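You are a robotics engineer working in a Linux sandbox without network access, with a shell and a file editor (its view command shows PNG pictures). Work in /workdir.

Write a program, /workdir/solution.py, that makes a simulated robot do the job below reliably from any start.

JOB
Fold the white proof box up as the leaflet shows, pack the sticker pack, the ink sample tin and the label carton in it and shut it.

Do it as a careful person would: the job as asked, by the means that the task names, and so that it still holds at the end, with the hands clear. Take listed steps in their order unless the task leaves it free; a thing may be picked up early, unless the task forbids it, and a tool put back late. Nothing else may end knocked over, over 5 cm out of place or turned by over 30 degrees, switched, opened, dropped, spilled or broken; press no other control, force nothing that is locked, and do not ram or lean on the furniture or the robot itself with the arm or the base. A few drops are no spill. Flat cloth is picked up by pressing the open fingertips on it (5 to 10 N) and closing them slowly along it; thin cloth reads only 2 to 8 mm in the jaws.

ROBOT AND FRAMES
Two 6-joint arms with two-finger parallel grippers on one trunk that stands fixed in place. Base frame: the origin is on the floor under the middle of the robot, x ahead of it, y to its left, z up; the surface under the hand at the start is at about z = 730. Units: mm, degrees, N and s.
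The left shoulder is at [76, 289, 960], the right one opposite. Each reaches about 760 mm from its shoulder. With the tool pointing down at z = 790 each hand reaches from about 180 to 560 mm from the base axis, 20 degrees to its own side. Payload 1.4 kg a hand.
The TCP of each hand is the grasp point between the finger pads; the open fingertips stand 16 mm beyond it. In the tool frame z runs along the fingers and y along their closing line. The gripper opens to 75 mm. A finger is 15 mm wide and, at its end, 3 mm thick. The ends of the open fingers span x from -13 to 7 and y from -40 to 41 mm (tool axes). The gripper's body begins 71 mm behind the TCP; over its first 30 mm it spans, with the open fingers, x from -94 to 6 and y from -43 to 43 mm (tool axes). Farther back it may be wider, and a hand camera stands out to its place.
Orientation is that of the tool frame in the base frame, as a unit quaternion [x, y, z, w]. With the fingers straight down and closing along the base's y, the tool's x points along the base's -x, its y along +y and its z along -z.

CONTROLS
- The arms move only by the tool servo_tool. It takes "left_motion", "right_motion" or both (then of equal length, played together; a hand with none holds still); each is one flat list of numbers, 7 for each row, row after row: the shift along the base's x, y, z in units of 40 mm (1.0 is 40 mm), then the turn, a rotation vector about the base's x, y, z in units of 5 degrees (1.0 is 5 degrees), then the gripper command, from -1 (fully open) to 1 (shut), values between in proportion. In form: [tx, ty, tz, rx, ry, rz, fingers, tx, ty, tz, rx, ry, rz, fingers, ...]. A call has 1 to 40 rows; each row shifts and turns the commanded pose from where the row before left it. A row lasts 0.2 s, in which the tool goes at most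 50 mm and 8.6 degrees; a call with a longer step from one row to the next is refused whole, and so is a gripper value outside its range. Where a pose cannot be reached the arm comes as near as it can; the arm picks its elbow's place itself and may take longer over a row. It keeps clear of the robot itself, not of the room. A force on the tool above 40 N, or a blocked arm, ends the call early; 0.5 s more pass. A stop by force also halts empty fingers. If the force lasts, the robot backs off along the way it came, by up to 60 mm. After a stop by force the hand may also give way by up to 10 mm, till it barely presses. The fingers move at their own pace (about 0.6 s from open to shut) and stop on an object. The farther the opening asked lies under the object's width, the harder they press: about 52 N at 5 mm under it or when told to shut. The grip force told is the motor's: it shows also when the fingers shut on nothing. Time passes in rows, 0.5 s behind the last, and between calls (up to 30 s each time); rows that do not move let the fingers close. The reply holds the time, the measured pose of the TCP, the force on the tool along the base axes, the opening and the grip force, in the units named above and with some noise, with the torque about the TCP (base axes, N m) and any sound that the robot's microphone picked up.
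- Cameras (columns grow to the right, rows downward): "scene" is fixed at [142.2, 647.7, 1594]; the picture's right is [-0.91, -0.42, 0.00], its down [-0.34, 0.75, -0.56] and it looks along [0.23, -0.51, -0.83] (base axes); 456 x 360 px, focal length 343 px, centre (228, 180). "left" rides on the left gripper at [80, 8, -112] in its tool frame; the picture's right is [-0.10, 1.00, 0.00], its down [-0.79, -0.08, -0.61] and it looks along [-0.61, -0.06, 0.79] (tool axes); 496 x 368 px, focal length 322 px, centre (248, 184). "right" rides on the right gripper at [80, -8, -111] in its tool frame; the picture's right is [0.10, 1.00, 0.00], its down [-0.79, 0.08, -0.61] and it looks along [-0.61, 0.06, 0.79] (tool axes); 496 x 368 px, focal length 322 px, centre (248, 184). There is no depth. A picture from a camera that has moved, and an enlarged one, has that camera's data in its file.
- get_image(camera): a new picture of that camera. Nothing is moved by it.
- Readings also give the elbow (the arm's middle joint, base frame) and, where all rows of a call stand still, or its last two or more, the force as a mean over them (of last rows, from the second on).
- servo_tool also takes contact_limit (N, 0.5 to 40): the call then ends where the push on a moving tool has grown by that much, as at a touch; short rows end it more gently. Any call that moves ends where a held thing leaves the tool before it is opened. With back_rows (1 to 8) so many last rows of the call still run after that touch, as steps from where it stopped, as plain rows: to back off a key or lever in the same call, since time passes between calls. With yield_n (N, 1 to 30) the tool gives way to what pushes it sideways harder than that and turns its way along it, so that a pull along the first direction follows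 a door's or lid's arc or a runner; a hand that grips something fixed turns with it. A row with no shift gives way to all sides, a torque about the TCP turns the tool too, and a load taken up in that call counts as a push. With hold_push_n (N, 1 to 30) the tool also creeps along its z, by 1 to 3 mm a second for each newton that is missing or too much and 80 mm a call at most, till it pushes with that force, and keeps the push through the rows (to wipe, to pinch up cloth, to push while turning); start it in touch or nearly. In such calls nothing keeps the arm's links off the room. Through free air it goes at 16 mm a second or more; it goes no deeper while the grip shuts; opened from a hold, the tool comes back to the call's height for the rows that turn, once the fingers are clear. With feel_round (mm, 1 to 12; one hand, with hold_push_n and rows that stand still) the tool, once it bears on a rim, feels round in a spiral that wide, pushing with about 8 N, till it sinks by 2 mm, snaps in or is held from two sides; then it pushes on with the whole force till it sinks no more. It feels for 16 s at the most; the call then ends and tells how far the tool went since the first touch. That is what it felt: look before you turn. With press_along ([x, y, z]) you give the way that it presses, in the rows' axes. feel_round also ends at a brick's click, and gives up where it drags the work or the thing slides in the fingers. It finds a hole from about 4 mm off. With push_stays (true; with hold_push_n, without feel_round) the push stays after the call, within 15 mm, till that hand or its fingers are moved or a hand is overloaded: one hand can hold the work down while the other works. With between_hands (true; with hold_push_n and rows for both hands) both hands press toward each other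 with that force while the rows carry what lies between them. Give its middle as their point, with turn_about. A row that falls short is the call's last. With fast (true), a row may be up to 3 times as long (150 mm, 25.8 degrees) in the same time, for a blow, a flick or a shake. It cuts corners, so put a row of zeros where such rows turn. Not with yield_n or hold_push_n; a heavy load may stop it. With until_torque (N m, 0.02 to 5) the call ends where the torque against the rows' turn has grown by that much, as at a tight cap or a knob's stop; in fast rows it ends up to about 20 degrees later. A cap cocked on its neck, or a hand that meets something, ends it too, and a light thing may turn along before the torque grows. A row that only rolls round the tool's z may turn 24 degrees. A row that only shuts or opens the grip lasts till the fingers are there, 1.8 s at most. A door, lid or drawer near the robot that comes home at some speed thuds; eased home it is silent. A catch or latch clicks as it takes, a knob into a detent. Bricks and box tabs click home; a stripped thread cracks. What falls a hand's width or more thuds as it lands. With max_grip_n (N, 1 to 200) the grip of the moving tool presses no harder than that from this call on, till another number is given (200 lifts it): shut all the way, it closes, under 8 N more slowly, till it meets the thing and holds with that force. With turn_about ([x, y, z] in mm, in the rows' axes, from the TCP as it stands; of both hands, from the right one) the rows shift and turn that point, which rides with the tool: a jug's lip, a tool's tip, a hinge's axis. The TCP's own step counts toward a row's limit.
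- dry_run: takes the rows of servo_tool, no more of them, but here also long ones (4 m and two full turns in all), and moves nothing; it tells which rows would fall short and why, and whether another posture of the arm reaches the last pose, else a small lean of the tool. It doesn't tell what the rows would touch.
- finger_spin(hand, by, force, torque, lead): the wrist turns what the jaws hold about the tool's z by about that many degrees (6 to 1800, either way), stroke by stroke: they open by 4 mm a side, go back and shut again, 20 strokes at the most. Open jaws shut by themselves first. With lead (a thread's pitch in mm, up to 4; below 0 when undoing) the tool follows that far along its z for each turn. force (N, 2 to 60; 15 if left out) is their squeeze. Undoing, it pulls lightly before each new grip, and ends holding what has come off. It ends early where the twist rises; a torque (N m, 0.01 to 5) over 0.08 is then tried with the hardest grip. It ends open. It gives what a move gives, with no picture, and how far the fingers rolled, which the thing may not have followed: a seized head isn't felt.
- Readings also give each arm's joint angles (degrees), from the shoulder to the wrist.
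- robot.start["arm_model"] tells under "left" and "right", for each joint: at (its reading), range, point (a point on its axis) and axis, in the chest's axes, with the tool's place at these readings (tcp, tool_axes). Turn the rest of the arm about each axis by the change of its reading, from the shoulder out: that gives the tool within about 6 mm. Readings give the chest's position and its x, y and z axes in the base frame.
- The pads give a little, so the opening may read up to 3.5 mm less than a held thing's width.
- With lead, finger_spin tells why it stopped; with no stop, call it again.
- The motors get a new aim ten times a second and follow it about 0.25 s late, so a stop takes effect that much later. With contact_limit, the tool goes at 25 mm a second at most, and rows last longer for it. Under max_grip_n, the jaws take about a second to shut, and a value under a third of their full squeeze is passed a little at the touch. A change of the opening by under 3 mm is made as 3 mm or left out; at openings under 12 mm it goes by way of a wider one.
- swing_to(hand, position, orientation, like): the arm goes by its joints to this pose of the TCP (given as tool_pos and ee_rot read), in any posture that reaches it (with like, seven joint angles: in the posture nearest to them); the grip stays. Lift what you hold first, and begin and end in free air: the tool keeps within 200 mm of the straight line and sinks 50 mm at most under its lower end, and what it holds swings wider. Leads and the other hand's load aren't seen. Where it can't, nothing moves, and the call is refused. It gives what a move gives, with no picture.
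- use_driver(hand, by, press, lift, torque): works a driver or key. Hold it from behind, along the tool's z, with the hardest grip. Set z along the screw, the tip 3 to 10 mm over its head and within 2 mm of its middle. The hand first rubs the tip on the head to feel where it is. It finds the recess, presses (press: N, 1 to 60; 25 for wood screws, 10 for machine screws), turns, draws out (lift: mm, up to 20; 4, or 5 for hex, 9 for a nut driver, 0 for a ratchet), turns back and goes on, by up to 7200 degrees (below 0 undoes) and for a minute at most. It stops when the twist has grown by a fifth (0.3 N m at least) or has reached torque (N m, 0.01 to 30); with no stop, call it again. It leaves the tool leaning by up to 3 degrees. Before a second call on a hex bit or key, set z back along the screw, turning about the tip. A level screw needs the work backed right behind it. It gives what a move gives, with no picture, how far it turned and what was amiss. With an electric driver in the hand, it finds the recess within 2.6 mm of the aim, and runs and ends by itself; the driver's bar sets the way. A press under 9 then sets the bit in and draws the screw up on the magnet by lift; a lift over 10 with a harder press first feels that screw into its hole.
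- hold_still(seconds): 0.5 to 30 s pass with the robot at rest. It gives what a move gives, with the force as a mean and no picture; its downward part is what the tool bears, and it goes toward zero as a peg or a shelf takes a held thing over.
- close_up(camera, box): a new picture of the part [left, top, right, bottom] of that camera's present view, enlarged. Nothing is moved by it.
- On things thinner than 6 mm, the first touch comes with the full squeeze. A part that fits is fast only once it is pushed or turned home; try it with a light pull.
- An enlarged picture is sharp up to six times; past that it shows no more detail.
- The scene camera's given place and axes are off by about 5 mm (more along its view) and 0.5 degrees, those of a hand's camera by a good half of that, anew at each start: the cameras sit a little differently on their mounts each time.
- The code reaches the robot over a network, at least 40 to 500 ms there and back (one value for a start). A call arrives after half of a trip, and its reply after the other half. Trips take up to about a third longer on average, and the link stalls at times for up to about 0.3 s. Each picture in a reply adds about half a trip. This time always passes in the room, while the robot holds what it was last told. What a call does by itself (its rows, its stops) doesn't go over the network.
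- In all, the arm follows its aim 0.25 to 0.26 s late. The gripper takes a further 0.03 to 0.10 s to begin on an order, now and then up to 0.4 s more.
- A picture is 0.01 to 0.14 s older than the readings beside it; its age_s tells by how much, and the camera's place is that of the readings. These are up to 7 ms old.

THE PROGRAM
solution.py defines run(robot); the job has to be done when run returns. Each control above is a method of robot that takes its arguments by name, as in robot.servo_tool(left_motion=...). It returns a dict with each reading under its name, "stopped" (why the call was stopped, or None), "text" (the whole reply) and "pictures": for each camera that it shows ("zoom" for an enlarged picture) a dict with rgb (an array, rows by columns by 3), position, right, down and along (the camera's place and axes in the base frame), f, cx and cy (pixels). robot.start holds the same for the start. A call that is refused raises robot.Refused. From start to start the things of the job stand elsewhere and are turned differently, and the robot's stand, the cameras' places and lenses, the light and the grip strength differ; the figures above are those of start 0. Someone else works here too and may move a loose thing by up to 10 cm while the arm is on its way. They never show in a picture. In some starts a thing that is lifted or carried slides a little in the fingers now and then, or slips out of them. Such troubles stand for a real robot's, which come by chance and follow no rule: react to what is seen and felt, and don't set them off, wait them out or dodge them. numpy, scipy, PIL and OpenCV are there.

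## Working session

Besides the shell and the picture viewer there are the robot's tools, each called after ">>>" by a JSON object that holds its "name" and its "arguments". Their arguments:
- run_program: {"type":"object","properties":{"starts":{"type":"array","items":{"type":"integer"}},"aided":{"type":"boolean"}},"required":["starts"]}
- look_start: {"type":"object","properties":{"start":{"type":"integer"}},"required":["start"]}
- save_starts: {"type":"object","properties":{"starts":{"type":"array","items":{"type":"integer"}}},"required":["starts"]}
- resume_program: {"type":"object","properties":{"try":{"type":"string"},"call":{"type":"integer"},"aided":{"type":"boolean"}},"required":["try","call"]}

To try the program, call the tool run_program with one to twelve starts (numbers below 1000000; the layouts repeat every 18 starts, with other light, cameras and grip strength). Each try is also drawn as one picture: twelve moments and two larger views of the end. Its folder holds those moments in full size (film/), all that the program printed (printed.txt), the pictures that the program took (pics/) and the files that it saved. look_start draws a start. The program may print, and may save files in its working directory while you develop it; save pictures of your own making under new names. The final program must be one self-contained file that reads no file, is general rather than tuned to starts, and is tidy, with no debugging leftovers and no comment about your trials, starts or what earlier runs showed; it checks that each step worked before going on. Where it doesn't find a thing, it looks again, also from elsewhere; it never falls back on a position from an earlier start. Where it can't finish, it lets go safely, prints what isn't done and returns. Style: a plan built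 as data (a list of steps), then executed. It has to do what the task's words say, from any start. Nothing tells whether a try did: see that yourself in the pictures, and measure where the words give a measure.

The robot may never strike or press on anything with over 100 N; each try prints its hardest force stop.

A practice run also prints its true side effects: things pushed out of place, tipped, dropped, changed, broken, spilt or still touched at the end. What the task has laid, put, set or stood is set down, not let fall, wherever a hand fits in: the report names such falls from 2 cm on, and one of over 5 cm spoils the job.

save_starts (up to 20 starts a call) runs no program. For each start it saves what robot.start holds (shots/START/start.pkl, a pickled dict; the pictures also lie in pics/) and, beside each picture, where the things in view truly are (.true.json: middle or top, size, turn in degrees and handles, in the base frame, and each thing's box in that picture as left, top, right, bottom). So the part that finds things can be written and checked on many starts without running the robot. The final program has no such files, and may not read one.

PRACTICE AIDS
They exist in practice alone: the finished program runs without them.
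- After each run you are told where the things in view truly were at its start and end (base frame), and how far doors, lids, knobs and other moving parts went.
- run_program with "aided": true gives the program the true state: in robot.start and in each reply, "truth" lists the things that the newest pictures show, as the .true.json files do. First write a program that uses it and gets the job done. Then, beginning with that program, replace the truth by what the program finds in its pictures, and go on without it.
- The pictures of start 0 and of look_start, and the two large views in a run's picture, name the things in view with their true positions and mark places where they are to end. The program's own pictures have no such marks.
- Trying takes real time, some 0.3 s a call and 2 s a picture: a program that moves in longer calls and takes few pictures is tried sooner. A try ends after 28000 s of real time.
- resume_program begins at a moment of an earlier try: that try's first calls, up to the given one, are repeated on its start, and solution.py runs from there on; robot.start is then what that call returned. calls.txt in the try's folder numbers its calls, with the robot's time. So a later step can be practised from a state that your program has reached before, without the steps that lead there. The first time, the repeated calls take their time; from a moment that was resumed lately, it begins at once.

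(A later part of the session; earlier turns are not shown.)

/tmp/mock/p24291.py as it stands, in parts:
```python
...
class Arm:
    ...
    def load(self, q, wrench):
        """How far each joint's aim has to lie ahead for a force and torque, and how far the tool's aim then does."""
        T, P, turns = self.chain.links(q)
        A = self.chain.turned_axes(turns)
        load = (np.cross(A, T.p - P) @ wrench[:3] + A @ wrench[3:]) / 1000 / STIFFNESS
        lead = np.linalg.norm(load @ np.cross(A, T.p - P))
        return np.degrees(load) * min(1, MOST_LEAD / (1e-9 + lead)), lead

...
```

```bash
cd /workdir; cat runs/108_start76/log.txt | grep -v "travel<view\|choose peer\|settle<\|let_go" | sed 's/  */ /g; s/ dq.*//' | cut -c1-130 | head -40
```

```text
resume ('107_start76', 205) off 0.0
 spot 209 stick True [ 719.4 -236.6 739. 72.5] [724.0, -247.0, 749.0] yaw 71.0 tilt 0
 choose pack<go r [-60. 57.] ease 11.8
 211 travel<draw_near r [ 413.7 -309.2 48.7] miss [ 2.4 -3.1 1.8] w 35.9 F [-3. 1. 0.]
 215 draw_near<pack r [ 331.5 -297.2 62.1] miss [-5.4 -0.2 -9.9] w 0.0 F [ 5. 2. -2.]
draw_near[-60,57]
 spot 219 stick True [ 676.9 -225.8 739. 99.1] [678.0, -235.0, 749.0] yaw 99.0 tilt 0
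 choose pack<go r [-60. 48.] ease 12.0
 221 travel<draw_near r [ 383.9 -308.5 47.5] miss [ 1.5 -3.1 0.6] w 29.6 F [-6. -1. 0.]
 223 draw_near<pack r [ 306.5 -297.4 68. ] miss [-1.5 -0.8 -3.9] w 0.0 F [-3. 0. -1.]
draw_near[-60,48]
 spot 227 stick True [ 618. -205.4 739. 98.3] [619.0, -214.0, 749.0] yaw 97.0 tilt 0
 choose pack<go r [-60. 33.] ease 12.0
 229 travel<draw_near r [ 320.8 -297.9 46.8] miss [ 0.6 -1.3 -0.2] w 24.4 F [-6. -1. 0.]
 230 draw_near<pack r [ 244.8 -290.1 66.9] miss [-0.9 -1.9 -5.1] w 0.0 F [-2. -1. -2.]
draw_near[-60,33]
 spot 234 stick True [ 563.7 -188.7 739. 95.2] [564.0, -196.0, 749.0] yaw 95.0 tilt 0
 draw_near[-60,33] p4-4 t443 [410. 132.1 -11.2] e[-0.9 0.5 0.1] s0.94
 choose pack<go r [ 0. 10. -8. 180.] ease 1.9
 240 travel<transfer r [ 201.8 -279.2 85.8] miss [-0.3 -1.8 0.9] w 74.4 F [-5. -3. 0.]
 spot 242 stick True [ 564.4 -188.8 739. 95. ] [564.0, -196.0, 749.0] yaw 95.0 tilt 0
 243 track<transfer r [ 208.5 -281.6 58.5] miss [ 1. -0.9 -1. ] w 67.3 F [3. 2. 1.]
 247 transfer<pack r [ 215.7 -286.1 19.2] miss [0.4 0.3 2.6] w 67.3 F [-3. 1. 0.]
 248 transfer<pack r [ 216.4 -285.7 19.3] miss [1.1 0.7 2.7] w 50.3 F [1. 1. 2.]
 249 transfer<pack r [ 212.8 -288. 37.4] miss [-2.6 -1.6 -4.2] w 50.3 F [ 1. 1. -1.]
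 250 travel<transfer r [-35.4 27.5 40.4] miss [-3.2 -1.9 -6.1] w 50.3 F [-2. -6. -1.]
 254 transfer<pack r [-33.7 29.6 15.1] miss [-1.5 0.3 4.5] w 50.3 F [1. 2. 1.]
 255 transfer<pack r [-31.3 29.7 88.3] miss [0.8 0.4 7.7] w 64.4 F [ 1. 3. -1.]
 spot 260 stick True [383.3 165. 733. -9. ] [384.0, 162.0, 743.0] yaw 169.0 tilt 0
 261 travel<park r [ -14.2 -475.7 183. ] miss [ 1.4 -1.6 -1. ] w 75.1 F [ 4. 1. -1.]
end 261 t496
```

```bash
cd /workdir; sed -n 141,275p src/4a_vision.py; cat src/0_head.py src/1_geometry.py
```

```text
        rise = np.where(signed[:, None], across, np.abs(across)) - .7 * np.abs(along)
        peak = (rise[:, 1:-1] >= rise[:, :-2]) & (rise[:, 1:-1] >= rise[:, 2:])
        k = 1 + (peak * np.minimum(rise, .03 + .1 * rise)[:, 1:-1] * (1 - .5 * (steps[1:-1] / reach) ** 2)).argmax(1)
        before, top, after = (rise[np.arange(len(k)), k + d] for d in (-1, 0, 1))
        offset = steps[k] + .25 * np.clip((after - before) / np.maximum(2 * top - before - after, 1e-6), -1, 1)
        return n, offset, np.clip((top - .006) / .02, 0, 1) * peak.any(1)


def search_pose(box, pictures, span, swing, step, but=(), keep=1):
    """The best poses of the box within a span of millimetres and a swing of degrees."""
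    grid = np.arange(-span, span + .1, step)
    shifts = np.array([(x, y, 0) for x in grid for y in grid])
    loose = CARRIES[:, [name in but for name in HINGES]].any(1)
    rated = []
    for yaw in np.arange(-swing, swing + .1, step / 2.5):
        trial, score = box.moved(box.pose + (0, 0, yaw)), 0
        for picture in pictures:
            P, T, panel, signed = marks(trial, picture)
            use = np.flatnonzero(~loose[panel])[::1 + int(step > 3) + int(step > 6)]
            reach = int(round(1.5 * step * picture.f / np.linalg.norm(picture.camera.p - box.frame().p)))
            score = score + picture.evidence(P[use] + shifts[:, None], T[use], signed[use], min(reach, 15))
        rated += [(score[i], trial.pose + shifts[i]) for i in np.argsort(-score)[:keep]]
    best = []
    for _, pose in sorted(rated, key=lambda r: -r[0]):
        if len(best) < keep and all(np.linalg.norm((pose - other) * (1, 1, 2.5)) > 3 * step for other in best):
            best.append(pose)
    return best


def search_angles(box, pictures, names, bounds):
    """The angles of one crease, or of two in a row, that the pictures bear out best; what is seen along the first does not count."""
    C = box.crease(names[0])

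    def folds(angles):
        return {**dict(zip(names, angles)), **({'wall top': .6 * max(0, angles[1] - 20)} if names[1:] == ('inner wall',) else {})}

    def score(angles, reach):
        total, trial = -.01 * abs(angles[0] - box.angle[names[0]]), box.bent(folds(angles))
        for picture in pictures:
            P, T, _, signed = marks(trial, picture)
            rays = P - picture.camera.p
            off = np.abs(rays @ unit(np.cross(C(MID * Z) - picture.camera.p, C.R[:, 1]))) > .016 * np.linalg.norm(rays, axis=1)
            total += picture.evidence(P[off], T[off], signed[off], reach)
        return total
    grid = list(product(range(*bounds, 3)))
    if len(names) > 1:
        rough = sorted(product(range(0, 91, 9), range(-4, 124, 6)), key=lambda angles: -score(angles, 11))[:4]
        grid = {(a + i, b + k - i) for a, b in rough for i, k in product((-6, -3, 0, 3, 6), (-4, -2, 0, 2, 4))}
    return folds(max(grid, key=lambda angles: score(angles, 3)))


class Fit:
    """The box's pose and angles and the cameras' places, refined until the model's edges lie on the pictures'."""

    def __init__(self, box, pictures, pose=(8, 8, 3), angles=0, camera=(1.2, .25), reaches=(5, 4, 3, 2, 2)):
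        self.box, self.pictures = box.moved(box.pose), pictures
        cameras, size = [picture.camera for picture in pictures], 3 + len(HINGES)
        prior = np.r_[pose, np.broadcast_to(angles, len(HINGES)), np.tile(np.repeat(camera, 3), len(pictures))].clip(1e-3) ** -2.
        x = np.zeros(len(prior))
        for reach in reaches:
            self.rows = [self.equations(picture, reach) for picture in pictures]
            J = np.concatenate([np.c_[Jb, np.kron(np.eye(len(pictures))[i], Jc)] for i, (Jb, Jc, *_) in enumerate(self.rows)])
            offset, plain, self.panel = (np.concatenate([row[k] for row in self.rows]) for k in (2, 3, 4))
            step = np.zeros_like(x)
            for _ in range(4):
                weight = .5 * plain / (1 + ((offset - J @ step) / (.3 * reach)) ** 2) ** 2
                H = J.T @ (J * weight[:, None]) + np.diag(prior)
                step = np.linalg.solve(H, J.T @ (weight * offset) - prior * x)
            x += step
            self.box = box.moved(box.pose + x[:3]).bent({name: box.angle[name] + a for name, a in zip(HINGES, x[3:size])})
            for picture, C, d in zip(pictures, cameras, x[size:].reshape(-1, 6)):
                picture.camera = C * Frame(d[:3], from_rotvec(d[3:]))
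        self.matched = plain * (np.abs(offset - J @ step) < 1.2)
        self.information, self.doubt = H[-6:, -6:], np.sqrt(np.diag(np.linalg.inv(H)))
        self.cameras = [picture.camera for picture in pictures]
        for picture, C in zip(pictures, cameras):
            picture.camera = C

    def equations(self, picture, reach):
        """How each mark's pixel moves with the box and with the camera, where its edge is seen, how plainly, and its panel."""
        P, T, panel, signed = marks(self.box, picture)
        seen = picture.shows(P)
        if not seen.any():
            return np.zeros((0, 3 + len(HINGES))), np.zeros((0, 6)), np.zeros(0), np.zeros(0), np.zeros(0, int)
        P, T, panel, signed = P[seen], T[seen], panel[seen], signed[seen]
        n, offset, plain = picture.match(P, T, signed, reach)
        d = (P - picture.camera.p) @ picture.camera.R
        local = picture.f * np.c_[n, -(n * d[:, :2]).sum(1) / d[:, 2]] / d[:, 2:]
        g = local @ picture.camera.R.T
        creases = [self.box.crease(name) for name in HINGES]
        turns = np.array([(np.cross(-C.R[:, 1], P - C(MID * Z)) * g).sum(1) for C in creases]).T * CARRIES[panel]
        yaw = (np.cross(Z, P - self.box.frame().p) * g).sum(1)
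        return np.c_[g[:, :2], np.radians(np.c_[yaw, turns])], -np.c_[local, np.radians(np.cross(d, local))], offset, plain, panel

    def share(self, name=None):
        """The share of the marks in view that lie on edges: of the whole box, or of what a crease carries."""
        own = np.ones(len(self.panel), bool) if name is None else CARRIES[self.panel, list(HINGES).index(name)]
        return self.matched[own].sum() / (own.sum() + 5)


def sight(box, picture, span, swing, step):
    """Looks for the flat blank with a camera whose place is only roughly known; None if it is not there."""
    fits = [Fit(box.moved(pose), [picture], pose=(0, 0, 0), camera=(15, 3), reaches=(12, 9, 7, 5, 4, 3, 2, 2))
            for pose in search_pose(box, [picture], span, swing, step, keep=6)]
    best = max(fits, key=lambda fit: fit.matched.sum() * fit.share())
    return best if best.share() > .6 and best.matched.sum() > 50 else None


ERROR_SIZES = vec(.5, .7, .7, 4, 4, 4, 15, 8, 8, 3, 3, 2, .3, .3, .3)


def calibrate(arms, pose, sightings):
    """Sets the arms' errors so that all sightings agree on one pose of the blank, and returns that pose."""
    slack = np.diag(np.repeat((.35, .08), 3) ** 2)
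    weights = [np.linalg.cholesky(np.linalg.inv(np.linalg.inv(fit.information) + slack)).T for fit in sightings]
    seen = [fit.box.frame().inv() * fit.cameras[0] for fit in sightings]

    def misfit(x):
        errors, blank, out = x[3:].reshape(len(arms), -1), planar(*x[:3]), []
        for fit, W, C in zip(sightings, weights, seen):
            picture = fit.pictures[0]
            D = (blank * C).inv() * picture.arm.camera(picture.q, errors[arms.index(picture.arm)])
            r = W @ np.r_[D.p, np.degrees((D.R - D.R.T)[[2, 0, 1], [1, 2, 0]] / 2)]
            out.append(r / (1 + r @ r / 16) ** .25)
        return np.r_[np.concatenate(out), (errors / ERROR_SIZES).ravel()]
    x = least_squares(misfit, np.r_[pose, np.concatenate([arm.error for arm in arms])], x_scale=np.r_[9, 9, 2, np.tile(ERROR_SIZES, len(arms))], max_nfev=12).x
    for arm, error in zip(arms, x[3:].reshape(len(arms), -1)):
        arm.error = error
    return x[:3]
"""Folds the white proof box as its leaflet shows, packs the three things in it and shuts it."""
import re
from collections import namedtuple
from contextlib import suppress
from functools import lru_cache, partial, wraps
from itertools import chain, product

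import cv2
import numpy as np
from scipy.ndimage import uniform_filter1d
from scipy.optimize import least_squares
from scipy.spatial import cKDTree
from scipy.spatial.distance import cdist
from scipy.spatial.transform import Rotation as Rot
# ---------------------------------------------------------------- geometry

X, Y, Z = np.eye(3)
TABLE = 730.0


class Trouble(Exception):
    """A step cannot be done as planned."""


class OutOfReach(Trouble):
    """No posture of the arm serves."""


def vec(*a):
    return np.array(a, float)


def unit(v):
    return v / np.linalg.norm(v)


def turn(axis, deg):
    t = np.radians(deg)
    x, y, z = axis
    k = np.array([[0, -z, y], [z, 0, -x], [-y, x, 0]])
    return np.eye(3) + np.sin(t) * k + (1 - np.cos(t)) * k @ k


def rotvec(R):
    return np.degrees(Rot.from_matrix(R).as_rotvec())


def from_rotvec(v):
    n = np.linalg.norm(v)
    return turn(v / n, n) if n > 1e-9 else np.eye(3)


def cis(deg):
    return np.exp(1j * np.radians(deg))


def cos(deg):
    return np.cos(np.radians(deg))


def sin(deg):
    return np.sin(np.radians(deg))


def wrap(deg):
    return (deg + 180) % 360 - 180


class Frame:
    """A place and axes; maps local points to the frame's parent."""

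    def __init__(self, p=(0, 0, 0), R=np.eye(3)):
        self.p, self.R = np.array(p, float), R

    def __call__(self, pts):
        return np.asarray(pts, float) @ self.R.T + self.p

    def __mul__(self, other):
        return Frame(self(other.p), self.R @ other.R)

    def inv(self):
        return Frame(-self.R.T @ self.p, self.R.T)

    def shifted(self, by):
        return Frame(self.p + by, self.R)


def planar(x, y, yaw, z=TABLE):
    return Frame((x, y, z), turn(Z, yaw))


def about(point, axis, deg):
    R = turn(axis, deg)
    return Frame(point - R @ point, R)
```

```bash
cd /workdir; cat > /tmp/a.py <<'E'
import sys,glob,pickle,numpy as np
for d in sorted(glob.glob('runs/10[245]_start*')):
    try: R=pickle.load(open(d+'/rec.pkl','rb'))
    except Exception: continue
    last={}; out=[]
    for r in R:
        for t in r['truth'] or []:
            if t['name'] in('sticker pack','ink sample tin','label carton','proofs board','box leaflet') or (t['name']=='white proof box' and r['n']<110):
                c=np.array(t['centre'][:2])
                if t['name'] in last and 4<np.linalg.norm(c-last[t['name']]) and (c[1]<-60 or t['name'][:3] in 'whi box pro'): out.append(f"{t['name'][:5]}@{r['n']}:{np.linalg.norm(c-last[t['name']]):.0f}")
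                last[t['name']]=c
    if out: print(d[5:],*out[:12])
E
python3 /tmp/a.py
```

```text
104_start43 label@1076:174
105_start49 stick@990:30
105_start55 stick@1089:30
```

```bash
cd /workdir; for s in 49 55; do awk '$1=="==" && $4==8{f=1} f{print}' runs/105_start$s/log.txt | grep -v "travel<view\|choose peer\|settle<\|let_go" | sed 's/  */ /g; s/ dq.*//' | cut -c1-130 | head -30; done
```

```text
== 970 t1982 8 raise the back wall and the lid
 spot 974 stick True [ 293.6 -269. 739. 98.8] e[-2. 1.7] in[-106.9 -356.5]
 swing_lid[40] p132-132 t1994 [355.8 96.2 7. ] e[-0.8 0.8 -0.1] s0.77 WT=88(82) IW=89(97)
 choose pack<attempt r [ 0. -10. 0. 0.] ease 9.3
 980 travel<transfer r [-104.7 -366. 82.9] miss [ 1. -0.8 1. ] w 75.0 F [ 3. 0. -0.]
 spot 982 stick True [ 294.9 -268.5 739. 97.4] e[-0.7 2.2] in[-104.2 -356.8]
 983 track<transfer r [-103.8 -361.9 56. ] miss [ 0.7 -1.4 -0.2] w 66.7 F [-0. -1. 2.]
 985 transfer<pack r [-105.4 -355. 23.7] miss [-0.8 -2.2 10.8] w 66.3 F [-4. 0. 17.]
 986 transfer<pack r [-105.7 -354.9 84.1] miss [-1.1 -2.1 1.2] w 63.3 F [-0. -0. -1.]
 spot 990 stick True [ 322.4 -276.3 739. 97.7] e[-2.2 1.4] in[ -76.2 -367.3]
 transfer[0,-10,0,0] p135-135 t2018 [355. 96.8 7. ] e[-1.6 1.5 -0.1] s0.80 WT=88(82) IW=89(97)
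 choose pack<attempt r [ 0. -10. 0. 0.] ease 8.8
 996 travel<transfer r [ -75.9 -377.8 81.4] miss [ 1.6 -1. -0.4] w 74.9 F [ 2. -0. -1.]
 spot 998 stick True [ 324.4 -277.2 739. 98. ] e[-0.2 0.4] in[ -75.6 -368. ]
 999 track<transfer r [ -75.9 -375.6 55.4] miss [-0.3 -2.2 -0.8] w 66.2 F [2. 0. 0.]
 1003 transfer<pack r [ -72.7 -368.4 30. ] miss [ 3.1 -2.6 17.2] w 65.8 F [-4. -1. 18.]
 1004 transfer<pack r [ -75.7 -366.4 87.1] miss [ 0. -0.7 4.2] w 62.8 F [ 0. -0. -2.]
 spot 1008 stick True [ 322.2 -277.6 739. 98.8] e[-2.4 0. ] in[ -75.6 -368. ]
 transfer[0,-10,0,0] p138-138 t2043 [356.6 96.5 6.8] e[ 0. 1.2 -0.2] s0.78 WT=88(82) IW=89(97)
 choose pack<attempt r [ 0. -10. 0. 0.] ease 9.7
 1014 travel<transfer r [ -77.2 -379.4 81.8] miss [ 1. -1.6 -0. ] w 75.0 F [-1. 1. -0.]
 spot 1016 stick True [ 324.6 -276.2 739. 97.8] e[-0.1 1.4] in[ -76.2 -367.7]
 1017 track<transfer r [ -75.4 -375.1 54.7] miss [ 0.6 -3. -1.5] w 66.0 F [-0. -1. 1.]
 1021 transfer<pack r [ -73.9 -366.4 29.9] miss [ 2.3 -1.9 17. ] w 65.6 F [-5. -1. 18.]
 1022 transfer<pack r [ -76.8 -365.8 86.7] miss [-0.7 -1.3 3.8] w 63.0 F [-0. -0. -1.]
 spot 1026 stick True [ 322.3 -277.1 739. 98.8] e[-3.3 0.6] in[ -75.2 -367.8]
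 transfer[0,-10,0,0] p141-141 t2068 [357. 96.4 6.9] e[ 0.3 1. -0.1] s0.80 WT=88(82) IW=89(97)
 choose pack<attempt r [ 0. -10. 0. 0.] ease 9.9
 1032 travel<transfer r [ -77.4 -379.7 82.1] miss [ 1.6 -2.7 0.3] w 74.6 F [ 2. 0. -0.]
 spot 1035 stick True [ 324.6 -275.5 739. 98. ] e[-1.1 2.2] in[ -76.1 -367.6]
== 1077 t2062 8 raise the back wall and the lid
 spot 1081 stick True [ 464.9 -278.5 739. 86.5] e[-3.7 -1. ] in[ 86.3 -379.6]
 swing_lid[40] p143-143 t2074 [380.6 102.2 0.5] e[2. 0.7 0.5] s0.74 WT=92(84)
 choose pack<attempt r [ 0. -20. 0. 0.] ease 10.8
 1087 travel<transfer r [ 80.4 -402.6 78.7] miss [ 0.6 -0.8 -0.8] w 75.0 F [ 4. -1. -0.]
 spot 1089 stick True [ 441.6 -260.1 739. 88.1] e[-3. -0.6] in[ 61.1 -362.2]
 spot 1093 stick True [ 439.7 -259.3 739. 88.4] e[-4.9 0.2] in[ 61.1 -362.2]
 transfer[0,-20,0,0] p146-146 t2090 [380.5 102.1 0.3] e[1.9 0.6 0.4] s0.77 WT=92(84)
 choose pack<attempt r [ 0. -20. 0. 0.] ease 10.8
 1099 travel<transfer r [ 56.1 -382.4 78.5] miss [-0.3 -0.1 -1. ] w 74.7 F [ 3. -0. 0.]
 spot 1101 stick True [ 441.7 -260.1 739. 88. ] e[-2.9 -0.6] in[ 62. -361.9]
 1102 track<transfer r [ 58.1 -375.9 53.8] miss [-0.5 -1.9 -1.2] w 65.7 F [ 1. -1. 0.]
 1106 transfer<pack r [ 62.2 -359.3 17.5] miss [ 3. -0.2 3.8] w 65.7 F [-0. -0. 1.]
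 1107 transfer<pack r [ 61.3 -359.3 15.9] miss [ 2. -0.3 2.2] w 49.6 F [ 0. -0. 1.]
 1108 transfer<pack r [ 56.4 -358.8 38.9] miss [-2.8 0.2 0.1] w 49.6 F [ 0. -1. -2.]
 1109 travel<transfer r [-33. 28. 43.1] miss [-2.4 0. -0.6] w 49.6 F [-2. -3. 0.]
 1113 transfer<pack r [-29.7 29.8 12.6] miss [0.8 1.8 4.9] w 49.6 F [-1. -3. 3.]
 1114 transfer<pack r [-30.6 27.7 77.9] miss [ 0. -0.3 0.2] w 63.5 F [ 0. 1. -2.]
 spot 1118 stick True [350.6 133.9 733. 0.6] e[2. 1.4] in[-31.7 30.6]
 spot 1122 ink s True [ 378.2 -262.3 739. 88.1] e[-3.4 0.2] in[ -1. -364.6]
 transfer[0,-20,0,0] p150-150 t2132 [379.8 102.2 0.3] e[1.2 0.7 0.4] s0.80 WT=92(84)
 choose pack<attempt r [240. -30. 0. 0.] ease 3.7
 1128 travel<transfer r [ -29.5 -347.7 76.6] miss [-0.4 0.8 1.4] w 74.7 F [ 3. 1. -0.]
 spot 1130 ink s True [ 379.7 -262.5 739. 42.2] e[-1.9 0. ] in[ -0.4 -364.7]
 1131 track<transfer r [ -17. -355.3 52.7] miss [-0.4 0.3 0.1] w 68.5 F [-1. -0. 2.]
 1132 transfer<pack r [ 2.2 -367.1 14.7] miss [0.2 0.2 0.2] w 68.5 F [-2. 0. 1.]
 1133 transfer<pack r [ 5.4 -366.5 15.6] miss [3.4 0.8 1.1] w 50.8 F [-1. -0. 2.]
 1134 transfer<pack r [ -1.4 -368. 38.1] miss [-3.4 -0.6 -1.4] w 50.8 F [-0. 0. -2.]
 1135 travel<transfer r [46. 26.7 44.4] miss [-2.9 0.7 -0.1] w 50.8 F [ 0. 1. -0.]
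 1138 transfer<pack r [49.5 27.7 12.9] miss [0.5 1.7 4.4] w 50.8 F [3. 5. 4.]
```

```bash
cd /workdir; ls; wc -l src/*; cat build.py; cat src/8b_packing.py src/9_job.py
```

```text
build.py
dev
pics
runs
shots
solution.py
src
start0
    14 src/0_head.py
    80 src/1_geometry.py
   174 src/2_arms.py
    95 src/3_box.py
   269 src/4a_vision.py
   107 src/4b_survey.py
   290 src/5_hands.py
   133 src/6_eyes.py
   263 src/7_folding.py
   172 src/8_lid.py
    97 src/8b_packing.py
   259 src/9_job.py
  1953 total
"""build.py            -> solution.py, self-contained
   build.py FILE       -> development stub that runs FILE's go(j, tap) on a snapshot of the sources"""
import glob,sys,os
code='\n\n'.join(open(f).read() for f in sorted(glob.glob('/workdir/src/[0-9]*.py')))
if len(sys.argv)==1:
    open('/workdir/solution.py','w').write(code)
else:
    os.makedirs('/workdir/dev/built',exist_ok=True)
    path='/workdir/dev/built/prog_%03d.py'%len(glob.glob('/workdir/dev/built/prog_*.py')); open(path,'w').write(code)
    open('/workdir/solution.py','w').write(f"import sys; sys.path.insert(0,'/workdir/dev')\nfrom harness import *\nP=load('{path}')\nfrom prog import *\n"+open(sys.argv[1]).read())
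# ---------------------------------------------------------------- packing

def grasp(place, turned, lean, tilt):
    """The tool frame that takes an item across its width."""
    x, y, z, yaw = place
    height = 3 + corner_drop(lean) + 10 * cos(lean) + 26 * abs(sin(tilt))
    return planar(x, y, yaw, z) * placed(turn(Z, 90 + turned) @ fingers(tilt, lean), height * Z, tip() - 10 * Z)


def backed(T, by):
    return T.shifted(-by * T.R[:, 2])


class Packer(Closer):
    """Finding the items and laying them in the box."""

    def inside(self, place):
        return np.abs(self.box.frame().inv()(place[:3])[:2]).max() < 72

    def spot_item(self, name, picture, most=2.5):
        """Notes where an item is, if this picture shows it well enough."""
        place, miss = find_item(name, picture, self.items[name][2])
        if place is not None and np.linalg.norm(place[:2] - self.items[name][:2]) > 20:
            on_board = cv2.pointPolygonTest(np.float32(self.board[:, :2]), tuple(map(float, place[:2])), True) > -15
            place, miss = find_item(name, picture, BOARD_FLOOR if on_board else TABLE + 3 * self.inside(place))
        if miss < most:
            self.items[name] = place
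            self.list_things()
        return miss < most

    def seek_item(self, name):
        """Looks for an item where it was, then in the box and over the table."""
        x, y = self.items[name][:2]
        for spot, distance in (((x, y), 280), ((x, y), 420), (self.box.pose[:2], 350), *((spot, 400) for spot in BESIDE)):
            with suppress(OutOfReach):
                if self.spot_item(name, self.peer(self.right, vec(*spot, TABLE), distance, width=OPEN), 3.5):
                    return
        raise Trouble(f'the {name} is not to be seen')

    @action
    def transfer(self, arm, name):
        """Takes an item and sets it down in the box; gives up where it is not where it was seen or is not held."""
        item, seen = ITEMS[name], self.items[name]
        wide, B = item.width + 16, self.box.frame()

        def grips(turned, lean, tilt, spun):
            goal = (*B((*item.spot, 3)), self.box.pose[2] + spun - turned)
            return grasp(self.items[name], turned, lean, tilt), grasp(goal, turned, lean, tilt)

        def poses(*how):
            take, put = grips(*how)
            return [backed(take, 70), take.shifted(60 * Z), take, put.shifted(80 * Z), put]

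        def holds():
            return abs(arm.opening - item.width) < 7
        turns = (0, 180) if item.width < item.length else range(0, 360, 30)
        how = yield Reach(arm, product(turns, range(-40, 41, 10), (0, -8, 8), (0, 180)), poses, lambda turned, lean, tilt, spun: .15 * abs(lean) + abs(tilt))
        self.travel(arm, backed(grips(*how)[0], 70), OPEN, tolerance=3)
        self.wait(.5)
        if not self.spot_item(name, self.shoot(arm)) or np.linalg.norm(self.items[name][:2] - seen[:2]) > 20:
            return
        self.items[name][3] = seen[3] + wrap(2 * (self.items[name][3] - seen[3])) / 2 * (item.width < item.length)
        (take, put), laid = grips(*how), np.r_[B((*item.spot, 3)), self.box.pose[2]]
        self.track(arm, backed(take, 44), wide, 1.2, max_grip_n=item.grip)
        self.move(arm, Way(take, speed=8), Way(take, rows=2))
        if arm.miss(take) < 10:
            self.move(arm, Way(None, 0, rows=10))
        if holds():
            self.move(arm, Way(take.shifted(25 * Z), speed=8))
        if holds():
            try:
                self.travel(arm, put.shifted(36 * Z), tolerance=1.5, cruise=CRUISE + 20)
            except (Trouble, self.robot.Refused):
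                self.failed.append(how)
                put, laid = take, self.items[name]
                self.travel(arm, put.shifted(25 * Z), tolerance=3, cruise=CRUISE + 20)
        if holds():
            self.move(arm, Way(put.shifted(5 * Z), speed=10), Way(put, speed=3), Way(put, push=[(tip(), -1.5 * Z)], rows=4))
            self.items[name] = laid
        T = arm.true(arm.goal)
        self.move(arm, Way(T, wide - 2, rows=4), Way(T.shifted(70 * Z), speed=12))

    @action
    def draw_near(self, arm, name):
        """Hooks the shut fingertips behind an item and draws it along the board toward the shoulder."""
        place = self.items[name]
        home, along = unit((arm.chain.points[0] - place[:3]) * (1, 1, 0)), np.linalg.svd(self.board - self.board.mean(0))[2][0]
        way = unit(along * (along @ home) + home / 10)
        hook = place[:3] + (((item_corners(name, place) - place[:3]) @ way).min() - 10) * way + (ITEMS[name].height - 7) * Z

        def poses(yaw, lean):
            T = placed(from_rotvec(lean * np.cross(Z, home)) @ turn(Z, yaw) @ DOWN, hook)
            return [T.shifted(by) for by in (25 * Z, 0, 75 * way)]
        above, T0, T1 = poses(*(yield Reach(arm, product((-60, -30, 30, 60), range(0, 61, 3)), poses, lambda yaw, lean: .5 * lean)))
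        self.travel(arm, above, 0, tolerance=1.5)
        self.move(arm, Way(T0, speed=6), Way(T0, rows=2), Way(T1, speed=5), Way(T1, rows=2), Way(T1.shifted(50 * Z), speed=12))
        place[:3] += 60 * way
# ---------------------------------------------------------------- the job

SPOTS, YAWS = list(product(range(300, 521, 20), range(0, 341, 20))), np.arange(-22.5, 46, 7.5)
TURNED = {name: 85 if 'back' in name else 78 for name in EARS}     # short of this an ear catches the wall that rises against it
SLIPS = vec((10, -8, -3), (-10, 8, 3), (10, 8, 3), (-10, -8, -3))


class Job(Packer):
    """The steps of the plan, each with its check."""

    def served(self, pose, needs):
        """For how many of these actions in a row, each with its folds, the hands would reach if the box lay there."""
        real = self.box
        if any(np.linalg.norm(pose - other) < 25 for other in self.shunned) and needs[0][1] not in (Job.carry, Job.slide):
            return 0
        try:
            for count, (angles, act, *args) in enumerate(needs):
                self.box = real.moved(pose).bent(angles)
                if not self.feasible(act.reach(self, *args)):
                    return count
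            return len(needs)
        finally:
            self.box = real

    def route(self, needs):
        """The next stop on the way to the nearest free place that serves best, or None, and how many of the actions that serves."""
        here, things = self.box.pose, cKDTree(self.things[:, :2])
        rims = self.box.frame().inv()(self.box.rims())

        def clearance(pose):
            F = planar(*pose)
            points = F(rims)
            return min(things.query(points[:, :2])[0].min(), F([(0, 0, 0), (0, 70, 0)])[:, 0].min() - self.edge - 40,
                       points[:, 0].min() - 100, self.wall + 20 - points[:, 1].max())
        least, best, first = min(16, clearance(here) - 2), (self.served(here, needs), 1), None
        places = np.array([(*spot, yaw) for spot in SPOTS for yaw in (YAWS if self.handles() else here[2:])])
        for pose in sorted(places, key=lambda pose: np.linalg.norm((pose - here) * (1, 1, 2.5))):
            if best == (len(needs), 1):
                break
            count = self.served(pose, needs) if clearance(pose) > 20 else 0
            for margin in (1, .4, 0):
                if (count, margin) > best and all(self.served(pose + margin * slip, needs[:count]) == count for slip in SLIPS):
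                    for stop in (np.r_[here[:2], pose[2]], np.r_[pose[:2], here[2]], pose):
                        if min(map(clearance, np.r_[np.linspace(here, stop, 8), np.linspace(stop, pose, 8)])) > least:
                            best, first = (count, margin), stop
        return first, best[0]

    def bring(self, *needs):
        """Moves the box until the hands reach for these actions, or for as many of the first ones as they can anywhere."""
        for _ in range(7):
            stop, count = self.route(needs)
            if not count:
                raise Trouble('there is no place on the table where the hands reach the box')
            if stop is None:
                return
            needs = needs[:count]
            ways = [({}, act, arm, self.box.pose + part * (stop - self.box.pose))
                    for act in (Job.carry, Job.slide) for part in (1, .5) for arm in self.arms]
            _, act, arm, stop = next((way for way in ways if self.served(self.box.pose, [way])), ways[-1])
            self.park(self.other(arm))
            act(self, arm, stop)
            self.look(arm)
        raise Trouble('the box does not come to where the hands reach it')

    def fold_up(self, name, rest):
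        """Folds a panel until it stays at this angle."""
        top, arm, laid = max(52, rest / SPRING + 2), self.left, []
        strokes = [({name: 0}, Job.ratchet, arm, name, top), ({name: 50}, Job.roll, arm, name, top), ({name: 70}, Job.lay, arm, name, top)]
        for tries in range(18):
            now = self.box.angle[name]
            if now > rest - 3 - len(laid):
                return
            stage = int(now > 45) + int(now > 64)
            self.bring(*strokes[stage:1 + int(rest > 48) + int(rest > 67)])
            self.park(self.right)
            strokes[stage][1](self, arm, name, min(top + (6 + sum(laid)) * (stage == 2), 174))
            self.look(arm, name, at=(*HINGES[name][1], 0))
            if stage == 2:
                laid.append(min(12, (rest - self.box.angle[name]) / SPRING))
            elif self.box.angle[name] < now + 4:
                self.failed.append(self.chosen)
        raise Trouble(f'the {name} does not stay up')

    def turn_ears(self):
        left, right = self.arms
        holds = {name: (right, list(product((-60, 0, 60), (-112, -168))), (Job.roll_ear, left, name)) for name in EARS}
        self.bounds = {**dict.fromkeys(SIDES, (51, 102)), **dict.fromkeys(EARS, (-33, 15)), **self.bounds}
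        self.look(left, *EARS, farther=80)
        for name in EARS * 3:
            if self.box.angle[name] < TURNED[name]:
                self.bring(*(({}, Job.hold, *holds[ear]) for ear in sorted(EARS, key=name.__ne__) if self.box.angle[ear] < TURNED[ear]))
                self.park(left)
                self.hold(*holds[name])
                self.roll_ear(left, name)
                self.park(left)
                self.let_go(right)
                self.park(right)
                self.look(left, name, HINGES[name][0], at=(*np.multiply(HINGES[name][1], (.65, 1)), 25))
        if min(self.box.angle[name] for name in EARS) < 76:
            raise Trouble('an ear does not stay in')

    def lock_front(self):
        left, right = self.arms
        lift, roll = ((Job.hold, left, [(0, 20), (0, 45)], (act, right)) for act in (Job.lift_front, Job.roll_front))
        for _ in range(7):
            if self.box.angle['front wall'] > 82:
                return
            if self.box.angle['front wall'] < 30:
                self.fold_up('inner wall', 19)
                self.bring(({}, *lift), ({'front wall': 54}, *roll))
            else:
                self.bring(({}, *roll))
            _, *hold, (act, _) = lift if self.box.angle['front wall'] < 30 else roll
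            self.park(right)
            self.hold(*hold, (act, right))
            self.sounds = ''
            act(self, right)
            if act is Job.roll_front and 6 < right.opening < PINCHED + 1 and not self.clicked():
                self.box = self.box.bent({**TRAY, 'wall top': 58, 'inner wall': 122})
                self.let_go(left)
                with suppress(Trouble):
                    self.look(left, at=(0, 30, 0))
                    self.press_top(left, right)
                self.park(left)
            self.let_go(right, 26 if self.clicked() else OPEN)
            self.leave()
            self.box = self.box.bent(TRAY if self.clicked() else {})
            self.look(left, 'front wall', *['inner wall', *SIDES] * (not self.clicked()), at=(0, -60, 20), farther=50)
        raise Trouble('the tabs do not click home')

    def lid_work(self, stage):
        """The actions at the box from a stage on: lifting the lid, swinging it up, packing, shutting."""
        left, right = self.arms
        stages = [[({}, Job.lift_lid, left)], [(LIFTED, Job.swing_lid, left), ({}, Job.hold_floor, right)],
                  [(RAISED, Job.transfer, right, name) for name in self.items if self.within_reach(name)],
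                  [(RAISED, Job.hold_front, right), (RAISED, Job.lower_lid, left)]]
        return chain(*stages[stage:])

    def look_at_lid(self):
        self.park(self.left)
        self.look(self.right, 'back wall', 'lid', 'lid flap', at=(0, 80, 40), farther=70)

    def raise_lid(self):
        left, right = self.arms
        for _ in range(5):
            height = on_lid(self.box.angle['back wall'], self.box.angle['lid'], 144)[1]
            if height > 130 and self.box.angle['back wall'] > 28:
                return
            stage = int(height > 32 and self.box.angle['back wall'] > 7)
            self.bring(*self.lid_work(stage))
            self.park(left)
            self.hold_floor(right)
            (self.lift_lid, self.swing_lid)[stage](left)
            self.box = self.box.bent((LIFTED, RAISED)[stage])
            self.let_go(right)
            self.look_at_lid()
        raise Trouble('the lid does not stay up')

    def within_reach(self, name):
        return any(self.right.solve(grasp(self.items[name], *how).shifted(60 * Z))[1] > 3
                   for how in product(range(0, 360, 180 if ITEMS[name].width < ITEMS[name].length else 30), range(-40, 41, 10), (0, -8, 8)))

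    def pack(self):
        """Packs the items in their order; one that lies too far comes last, and is drawn nearer first."""
        for name in sorted(self.items, key=lambda name: not self.within_reach(name)):
            for tries in range(8):
                self.park(self.left)
                self.seek_item(name)
                place = self.items[name]
                if self.inside(place) and (tries > 3 or np.linalg.norm(self.box.frame().inv()(place[:3])[:2] - ITEMS[name].spot) < 18):
                    break
                transfer = ({}, Job.transfer, self.right, name)
                if self.within_reach(name) and self.route([transfer])[1]:
                    self.look(self.right)
                    self.bring(transfer, *self.lid_work(2))
                    self.park(self.left)
                    self.transfer(self.right, name)
                else:
                    self.draw_near(self.right, name)
            else:
                raise Trouble(f'the {name} is not in the box')
            del self.items[name]
            self.list_things()

    def is_shut(self):
        return self.box.angle['back wall'] + self.box.angle['lid'] > 172

    def shut(self):
        left, right = self.arms
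        self.list_things()
        if self.is_shut():
            return
        self.bring(*self.lid_work(3))
        self.look_at_lid()
        try:
            self.hold_front(right)
            self.lower_lid(left)
            self.tuck_flap(right, left)
            self.press_lid(right)
        finally:
            self.leave()
            self.things = np.concatenate([self.things, *(self.box.bent({'back wall': 50, 'lid': lid}).raised() for lid in (20, 40, 60))])
        self.wait(10)
        self.look_at_lid()
        if not self.is_shut():
            raise Trouble('the lid does not stay shut')

    def leave(self):
        """Lets go of whatever the hands touch, and takes them away."""
        for arm in sorted(self.arms, key=lambda arm: -lowest(arm.true())) * 2:
            with suppress(Trouble, self.robot.Refused):
                if lowest(arm.true()) < CRUISE - 10:
                    self.let_go(arm, min(OPEN, arm.opening + 20))
                self.park(arm)

    def attempt(self, creases, step, *args):
        """Does a step; after trouble the hands let go, the box is looked at anew, and the step is begun again elsewhere."""
        self.failed, self.shunned = [], []
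        for tries_left in (3, 2, 1, 0):
            try:
                if self.shunned and 'lid' in creases:
                    self.look_at_lid()
                elif self.shunned and creases:
                    self.look(self.left, *creases)
                return step(self, *args)
            except (Trouble, self.robot.Refused) as trouble:
                if not tries_left:
                    raise
                print(f'Once more, since {trouble}')
                self.failed.append(self.chosen)
                self.shunned.append(self.box.pose)
                self.leave()


PLAN = [    # what is done, the creases that it works on, and how it is done
    ('find the blank and map the table', [], Job.survey),
    ('stand the right side up', ['right side'], Job.fold_up, 'right side', 86),
    ('stand the left side up', ['left side'], Job.fold_up, 'left side', 86),
    ('turn the four ears in', SIDES + EARS, Job.turn_ears),
    ('roll the front wall over the ears and lock it', FRONT, Job.lock_front),
    ('fold the left wing of the lid', ['left lid wing'], Job.fold_up, 'left lid wing', 89),
    ('fold the right wing of the lid', ['right lid wing'], Job.fold_up, 'right lid wing', 89),
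    ('fold the flap of the lid', ['lid flap'], Job.fold_up, 'lid flap', 60),
    ('raise the back wall and the lid', ['back wall', 'lid'], Job.raise_lid),
    ('pack the three items', ['back wall', 'lid'], Job.pack),
    ('shut the lid and tuck its flap in', ['back wall', 'lid'], Job.shut),
]


def run(robot):
    job = Job(robot)
    for done, (what, *how) in enumerate(PLAN):
        try:
            job.attempt(*how)
        except (Trouble, robot.Refused) as trouble:
            print(f'Stopped, since {trouble}. Not done:', '; '.join(what for what, *_ in PLAN[done:]))
            break
        print('Done:', what)
    job.leave()
```

```bash
cd /workdir; cat src/4b_survey.py; cat dev/x_all.py; cat dev/ed.py
```

```text
# ---------------------------------------------------------------- seeing the table and what stands on it

BOARD_FLOOR, BOARD_RIM = TABLE + 9, TABLE + 15
LEAFLET_HEIGHT, LEAFLET_LEAN = 270, 14
Item = namedtuple('Item', 'length width height hues saturation grip spot')     # a round one is as wide as long
ITEMS = {
    'sticker pack': Item(80, 50, 20, (41, 70), .55, 12, (-34, 28)),
    'ink sample tin': Item(52, 52, 28, (-25, 12), .3, 14, (44, 26)),
    'label carton': Item(75, 45, 26, (195, 245), .35, 7, (10, -31)),
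}


def near_blank(box, points):
    local = box.frame().inv()(points)
    return np.any([panel_at(local + 8 * vec(cos(a), sin(a), 0)) != 255 for a in range(0, 360, 45)], axis=0)


def edge_profiles(box, pictures, fans, signed):
    """For each point of these fans of lines on the table: how many pictures show an edge along the line through it."""
    profiles = np.zeros(fans.shape[:-1], np.float32)
    for picture in pictures:
        for profile, lines in zip(profiles, fans):
            profile += picture.evidence(lines[..., None, :], lines[0, 1] - lines[0, 0], np.array(signed), 3)
    return profiles * [~near_blank(box, lines) for lines in fans]


def fan(xs, y, yaws, half, step):
    """Lines on the table through each x at this y, for each of these turns from the y axis."""
    return np.float32([vec(0, y, TABLE) + xs[:, None, None] * X + np.arange(-half, half, step)[:, None] * (turn(Z, yaw) @ Y) for yaw in yaws])


def table_edge(box, pictures):
    """How far ahead of the robot the table begins; where the trunk hides that, the table is known only under the blank's floor."""
    xs = np.arange(100, box.pose[0] - 60, 1.5)
    scores = edge_profiles(box, pictures, fan(xs, 105, np.linspace(-.9, .9, 5), 455, 8), False).sum(2).max(0)
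    return xs[scores.argmax()] if scores.max() > 30 else box.pose[0] - 110


def leaflet_points(box, pictures, board):
    """Points on the face of the leaflet, which stands behind the blank and leans back."""
    yaws = np.arange(-30, 30.1, .75)
    lines = fan(np.arange(box.pose[0] + 110, 860, 2), 100, yaws, 440, 10)
    profiles = edge_profiles(box, pictures, lines, True) * (cKDTree(board[:, :2]).query(lines[..., :2], distance_upper_bound=18)[0] > 18)
    scores = uniform_filter1d(profiles, 36, axis=2).max(2)
    best = np.unravel_index(scores.argmax(), scores.shape)
    score, yaw, line, profile = scores[best], yaws[best[0]], lines[best], profiles[best]
    total = np.cumsum(profile - .15 * score)
    first, last = np.unravel_index(np.triu(total - total[:, None]).argmax(), (len(total),) * 2)
    if score < 1 or np.linalg.norm(line[last] - line[first]) < 330:
        return None
    up = turn(Z, yaw) @ vec(sin(LEAFLET_LEAN), 0, cos(LEAFLET_LEAN))
    return np.concatenate([line[max(first - 1, 0):last + 4:3] + h * up for h in np.arange(0, LEAFLET_HEIGHT + 1, 30)])


def colours(picture):
    """Hue, saturation and value, with the camera's colour cast taken out."""
    rgb = picture.rgb.astype(np.float32)
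    cast = np.median(rgb[picture.clear > 0], axis=0)
    return cv2.split(cv2.cvtColor(cv2.GaussianBlur(rgb / cast, (0, 0), .8), cv2.COLOR_RGB2HSV))


def blobs(mask):
    """The outlines of a mask's patches, the largest first."""
    outlines = cv2.findContours(np.uint8(mask), cv2.RETR_EXTERNAL, cv2.CHAIN_APPROX_NONE)[0]
    return [outline[:, 0] for outline in sorted(outlines, key=cv2.contourArea, reverse=True)]


def board_points(pictures, edge):
    """Points round the board on which the things lie."""
    grid = np.dstack(np.meshgrid(np.arange(edge - 20, 900, 3), np.arange(-600, 700, 3), BOARD_FLOOR))
    votes = 0
    for picture in pictures:
        _, saturation, value = colours(picture)
        votes = votes + sample(np.float32(np.where(saturation > .28, 1, -1) * (value > .4)), np.clip(picture.pixels(grid), -9, 999))
    for blob in blobs(tidy(votes > 0, 5, -7))[:1]:
        corners = cv2.boxPoints(cv2.minAreaRect(np.float32(grid[blob[:, 1], blob[:, 0], :2])))
        if 25000 < cv2.contourArea(corners) < 70000:
            return np.insert(along_edges(corners.astype(float), 15), 2, BOARD_RIM, axis=1)


def item_corners(name, place):
    """The corners of an item that stands at x, y, z, turned by an angle."""
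    length, width, height = ITEMS[name][:3]
    ring = [(a * length / 2, b * width / 2) for a, b in ((1, 1), (-1, 1), (-1, -1), (1, -1))] if width < length else [
        (length / 2 * cos(a), length / 2 * sin(a)) for a in range(0, 360, 15)]
    x, y, z, yaw = place
    return planar(x, y, yaw, z)([(*corner, z) for z in (height, 0) for corner in ring])


def find_item(name, picture, floor):
    """Where an item stands, from its coloured outline, and by how many millimetres that outline misses where it is in plain view."""
    height, (low, high), least = ITEMS[name][2:5]
    hue, saturation, value = colours(picture)
    ways, found = np.array([(cos(a), sin(a)) for a in range(0, 360, 15)]).T, []
    for rim in blobs(tidy(((hue - low) % 360 < high - low) & (saturation > least) & (value > .2), -3, 7))[:3]:
        extent, ends = (rim @ ways).max(0) + .8, rim[(rim @ ways).argmax(0)]
        plain = picture.clear[ends[:, 1], ends[:, 0]] > 0
        ray = picture.camera.R @ np.r_[((rim.min(0) + rim.max(0)) / 2 - picture.centre) / picture.f, 1]
        depth = (floor + height / 2 - picture.camera.p[2]) / min(ray[2], -.1)

        def misfit(x):
            beyond = ((picture.pixels(item_corners(name, (*x[:2], floor, x[2]))) @ ways).max(0) - extent) * depth / picture.f
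            return np.where(plain, beyond, np.minimum(beyond, 0))
        for yaw in (0, 45, 90, 135) if len(rim) > 50 and plain.mean() > .55 else ():
            fit = least_squares(misfit, np.r_[(picture.camera.p + depth * ray)[:2], yaw], loss='soft_l1')
            found.append((np.insert(fit.x, 2, floor), np.abs(fit.fun).sum() / plain.sum()))
    return min(found, key=lambda f: f[1], default=(None, np.inf))
def run(robot): drive(P,robot,go)
def go(j,tap):
    settle,let_go,transfer,spot=Job.settle,Job.let_go,Job.transfer,Job.spot_item
    def where(j):
        B=j.box.frame().inv(); l,r=j.arms
        return f"{B(l.true()(tip(-1,l.opening)))[1:]}{B(l.true()(tip(1,l.opening)))[1:]} R{B(r.true()(tip()))[1:]} lid{j.box.angle['lid']:.0f}"
    def settle2(j,arm,*p,**k):
        settle(j,arm,*p,**k)
        if k.get('gain')==.5 and sys._getframe(2).f_code.co_name=='roll_front':
            C=j.box.crease('front wall').inv(); T=arm.true(); a,b=sorted((C(T(tip(s,arm.opening)))[[0,2]] for s in(1,-1)),key=lambda p:p[0])
            truth(j,tap,j.right,f'{a}{b} m{arm.miss(p[0]):.0f}','FW WT IW LS LFE')
        if k.get('gain')==.6: truth(j,tap,j.right,where(j),'BW LID FL')
    def let_go2(j,arm,*p):
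        if sys._getframe(1).f_code.co_name in('lock_front','press_top') and arm is j.left and j.box.angle['front wall']>30: truth(j,tap,j.right,f'w{j.right.opening} z{j.front_spot(j.right)[1]:.0f} c{j.sounds.count("click")}','FW WT IW LS')
        let_go(j,arm,*p)
    def spot2(j,name,*p):
        r=spot(j,name,*p); t=tap.truth.get(name) if name in tap.fresh else None
        c=None if t is None else np.array(t.get('middle',t.get('centre')))[:2]+j.gauge[:2]
        tap.say('  spot',tap.n,name[:5],r,j.items[name],'' if c is None else f'e{j.items[name][:2]-c} in{j.box.frame().inv()((*c,0))[:2]}'); return r
    wait=Job.wait
    def wait2(j,s):
        wait(j,s)
        if sys._getframe(1).f_code.co_name=='swing_lid': truth(j,tap,j.right,where(j),'BW LID FL')
    Job.wait=wait2
    Job.settle,Job.let_go,Job.spot_item=settle2,let_go2,spot2
    steps(P,j,tap,0)
def sub(f,a,b,n=1):
    f=f if '/' in f else __import__('glob').glob(f'/workdir/src/{f}_*')[0]
    s=open(f).read(); assert s.count(a)>=1,(f,a); open(f,'w').write(s.replace(a,b) if n==0 else s.replace(a,b,n))
def between(f,a,b,new):
    """replace from the start of a up to (not including) b"""
    f=f if '/' in f else __import__('glob').glob(f'/workdir/src/{f}_*')[0]
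    s=open(f).read(); i=s.index(a); k=len(s) if b is None else s.index(b,i+1); open(f,'w').write(s[:i]+new+s[k:])
```

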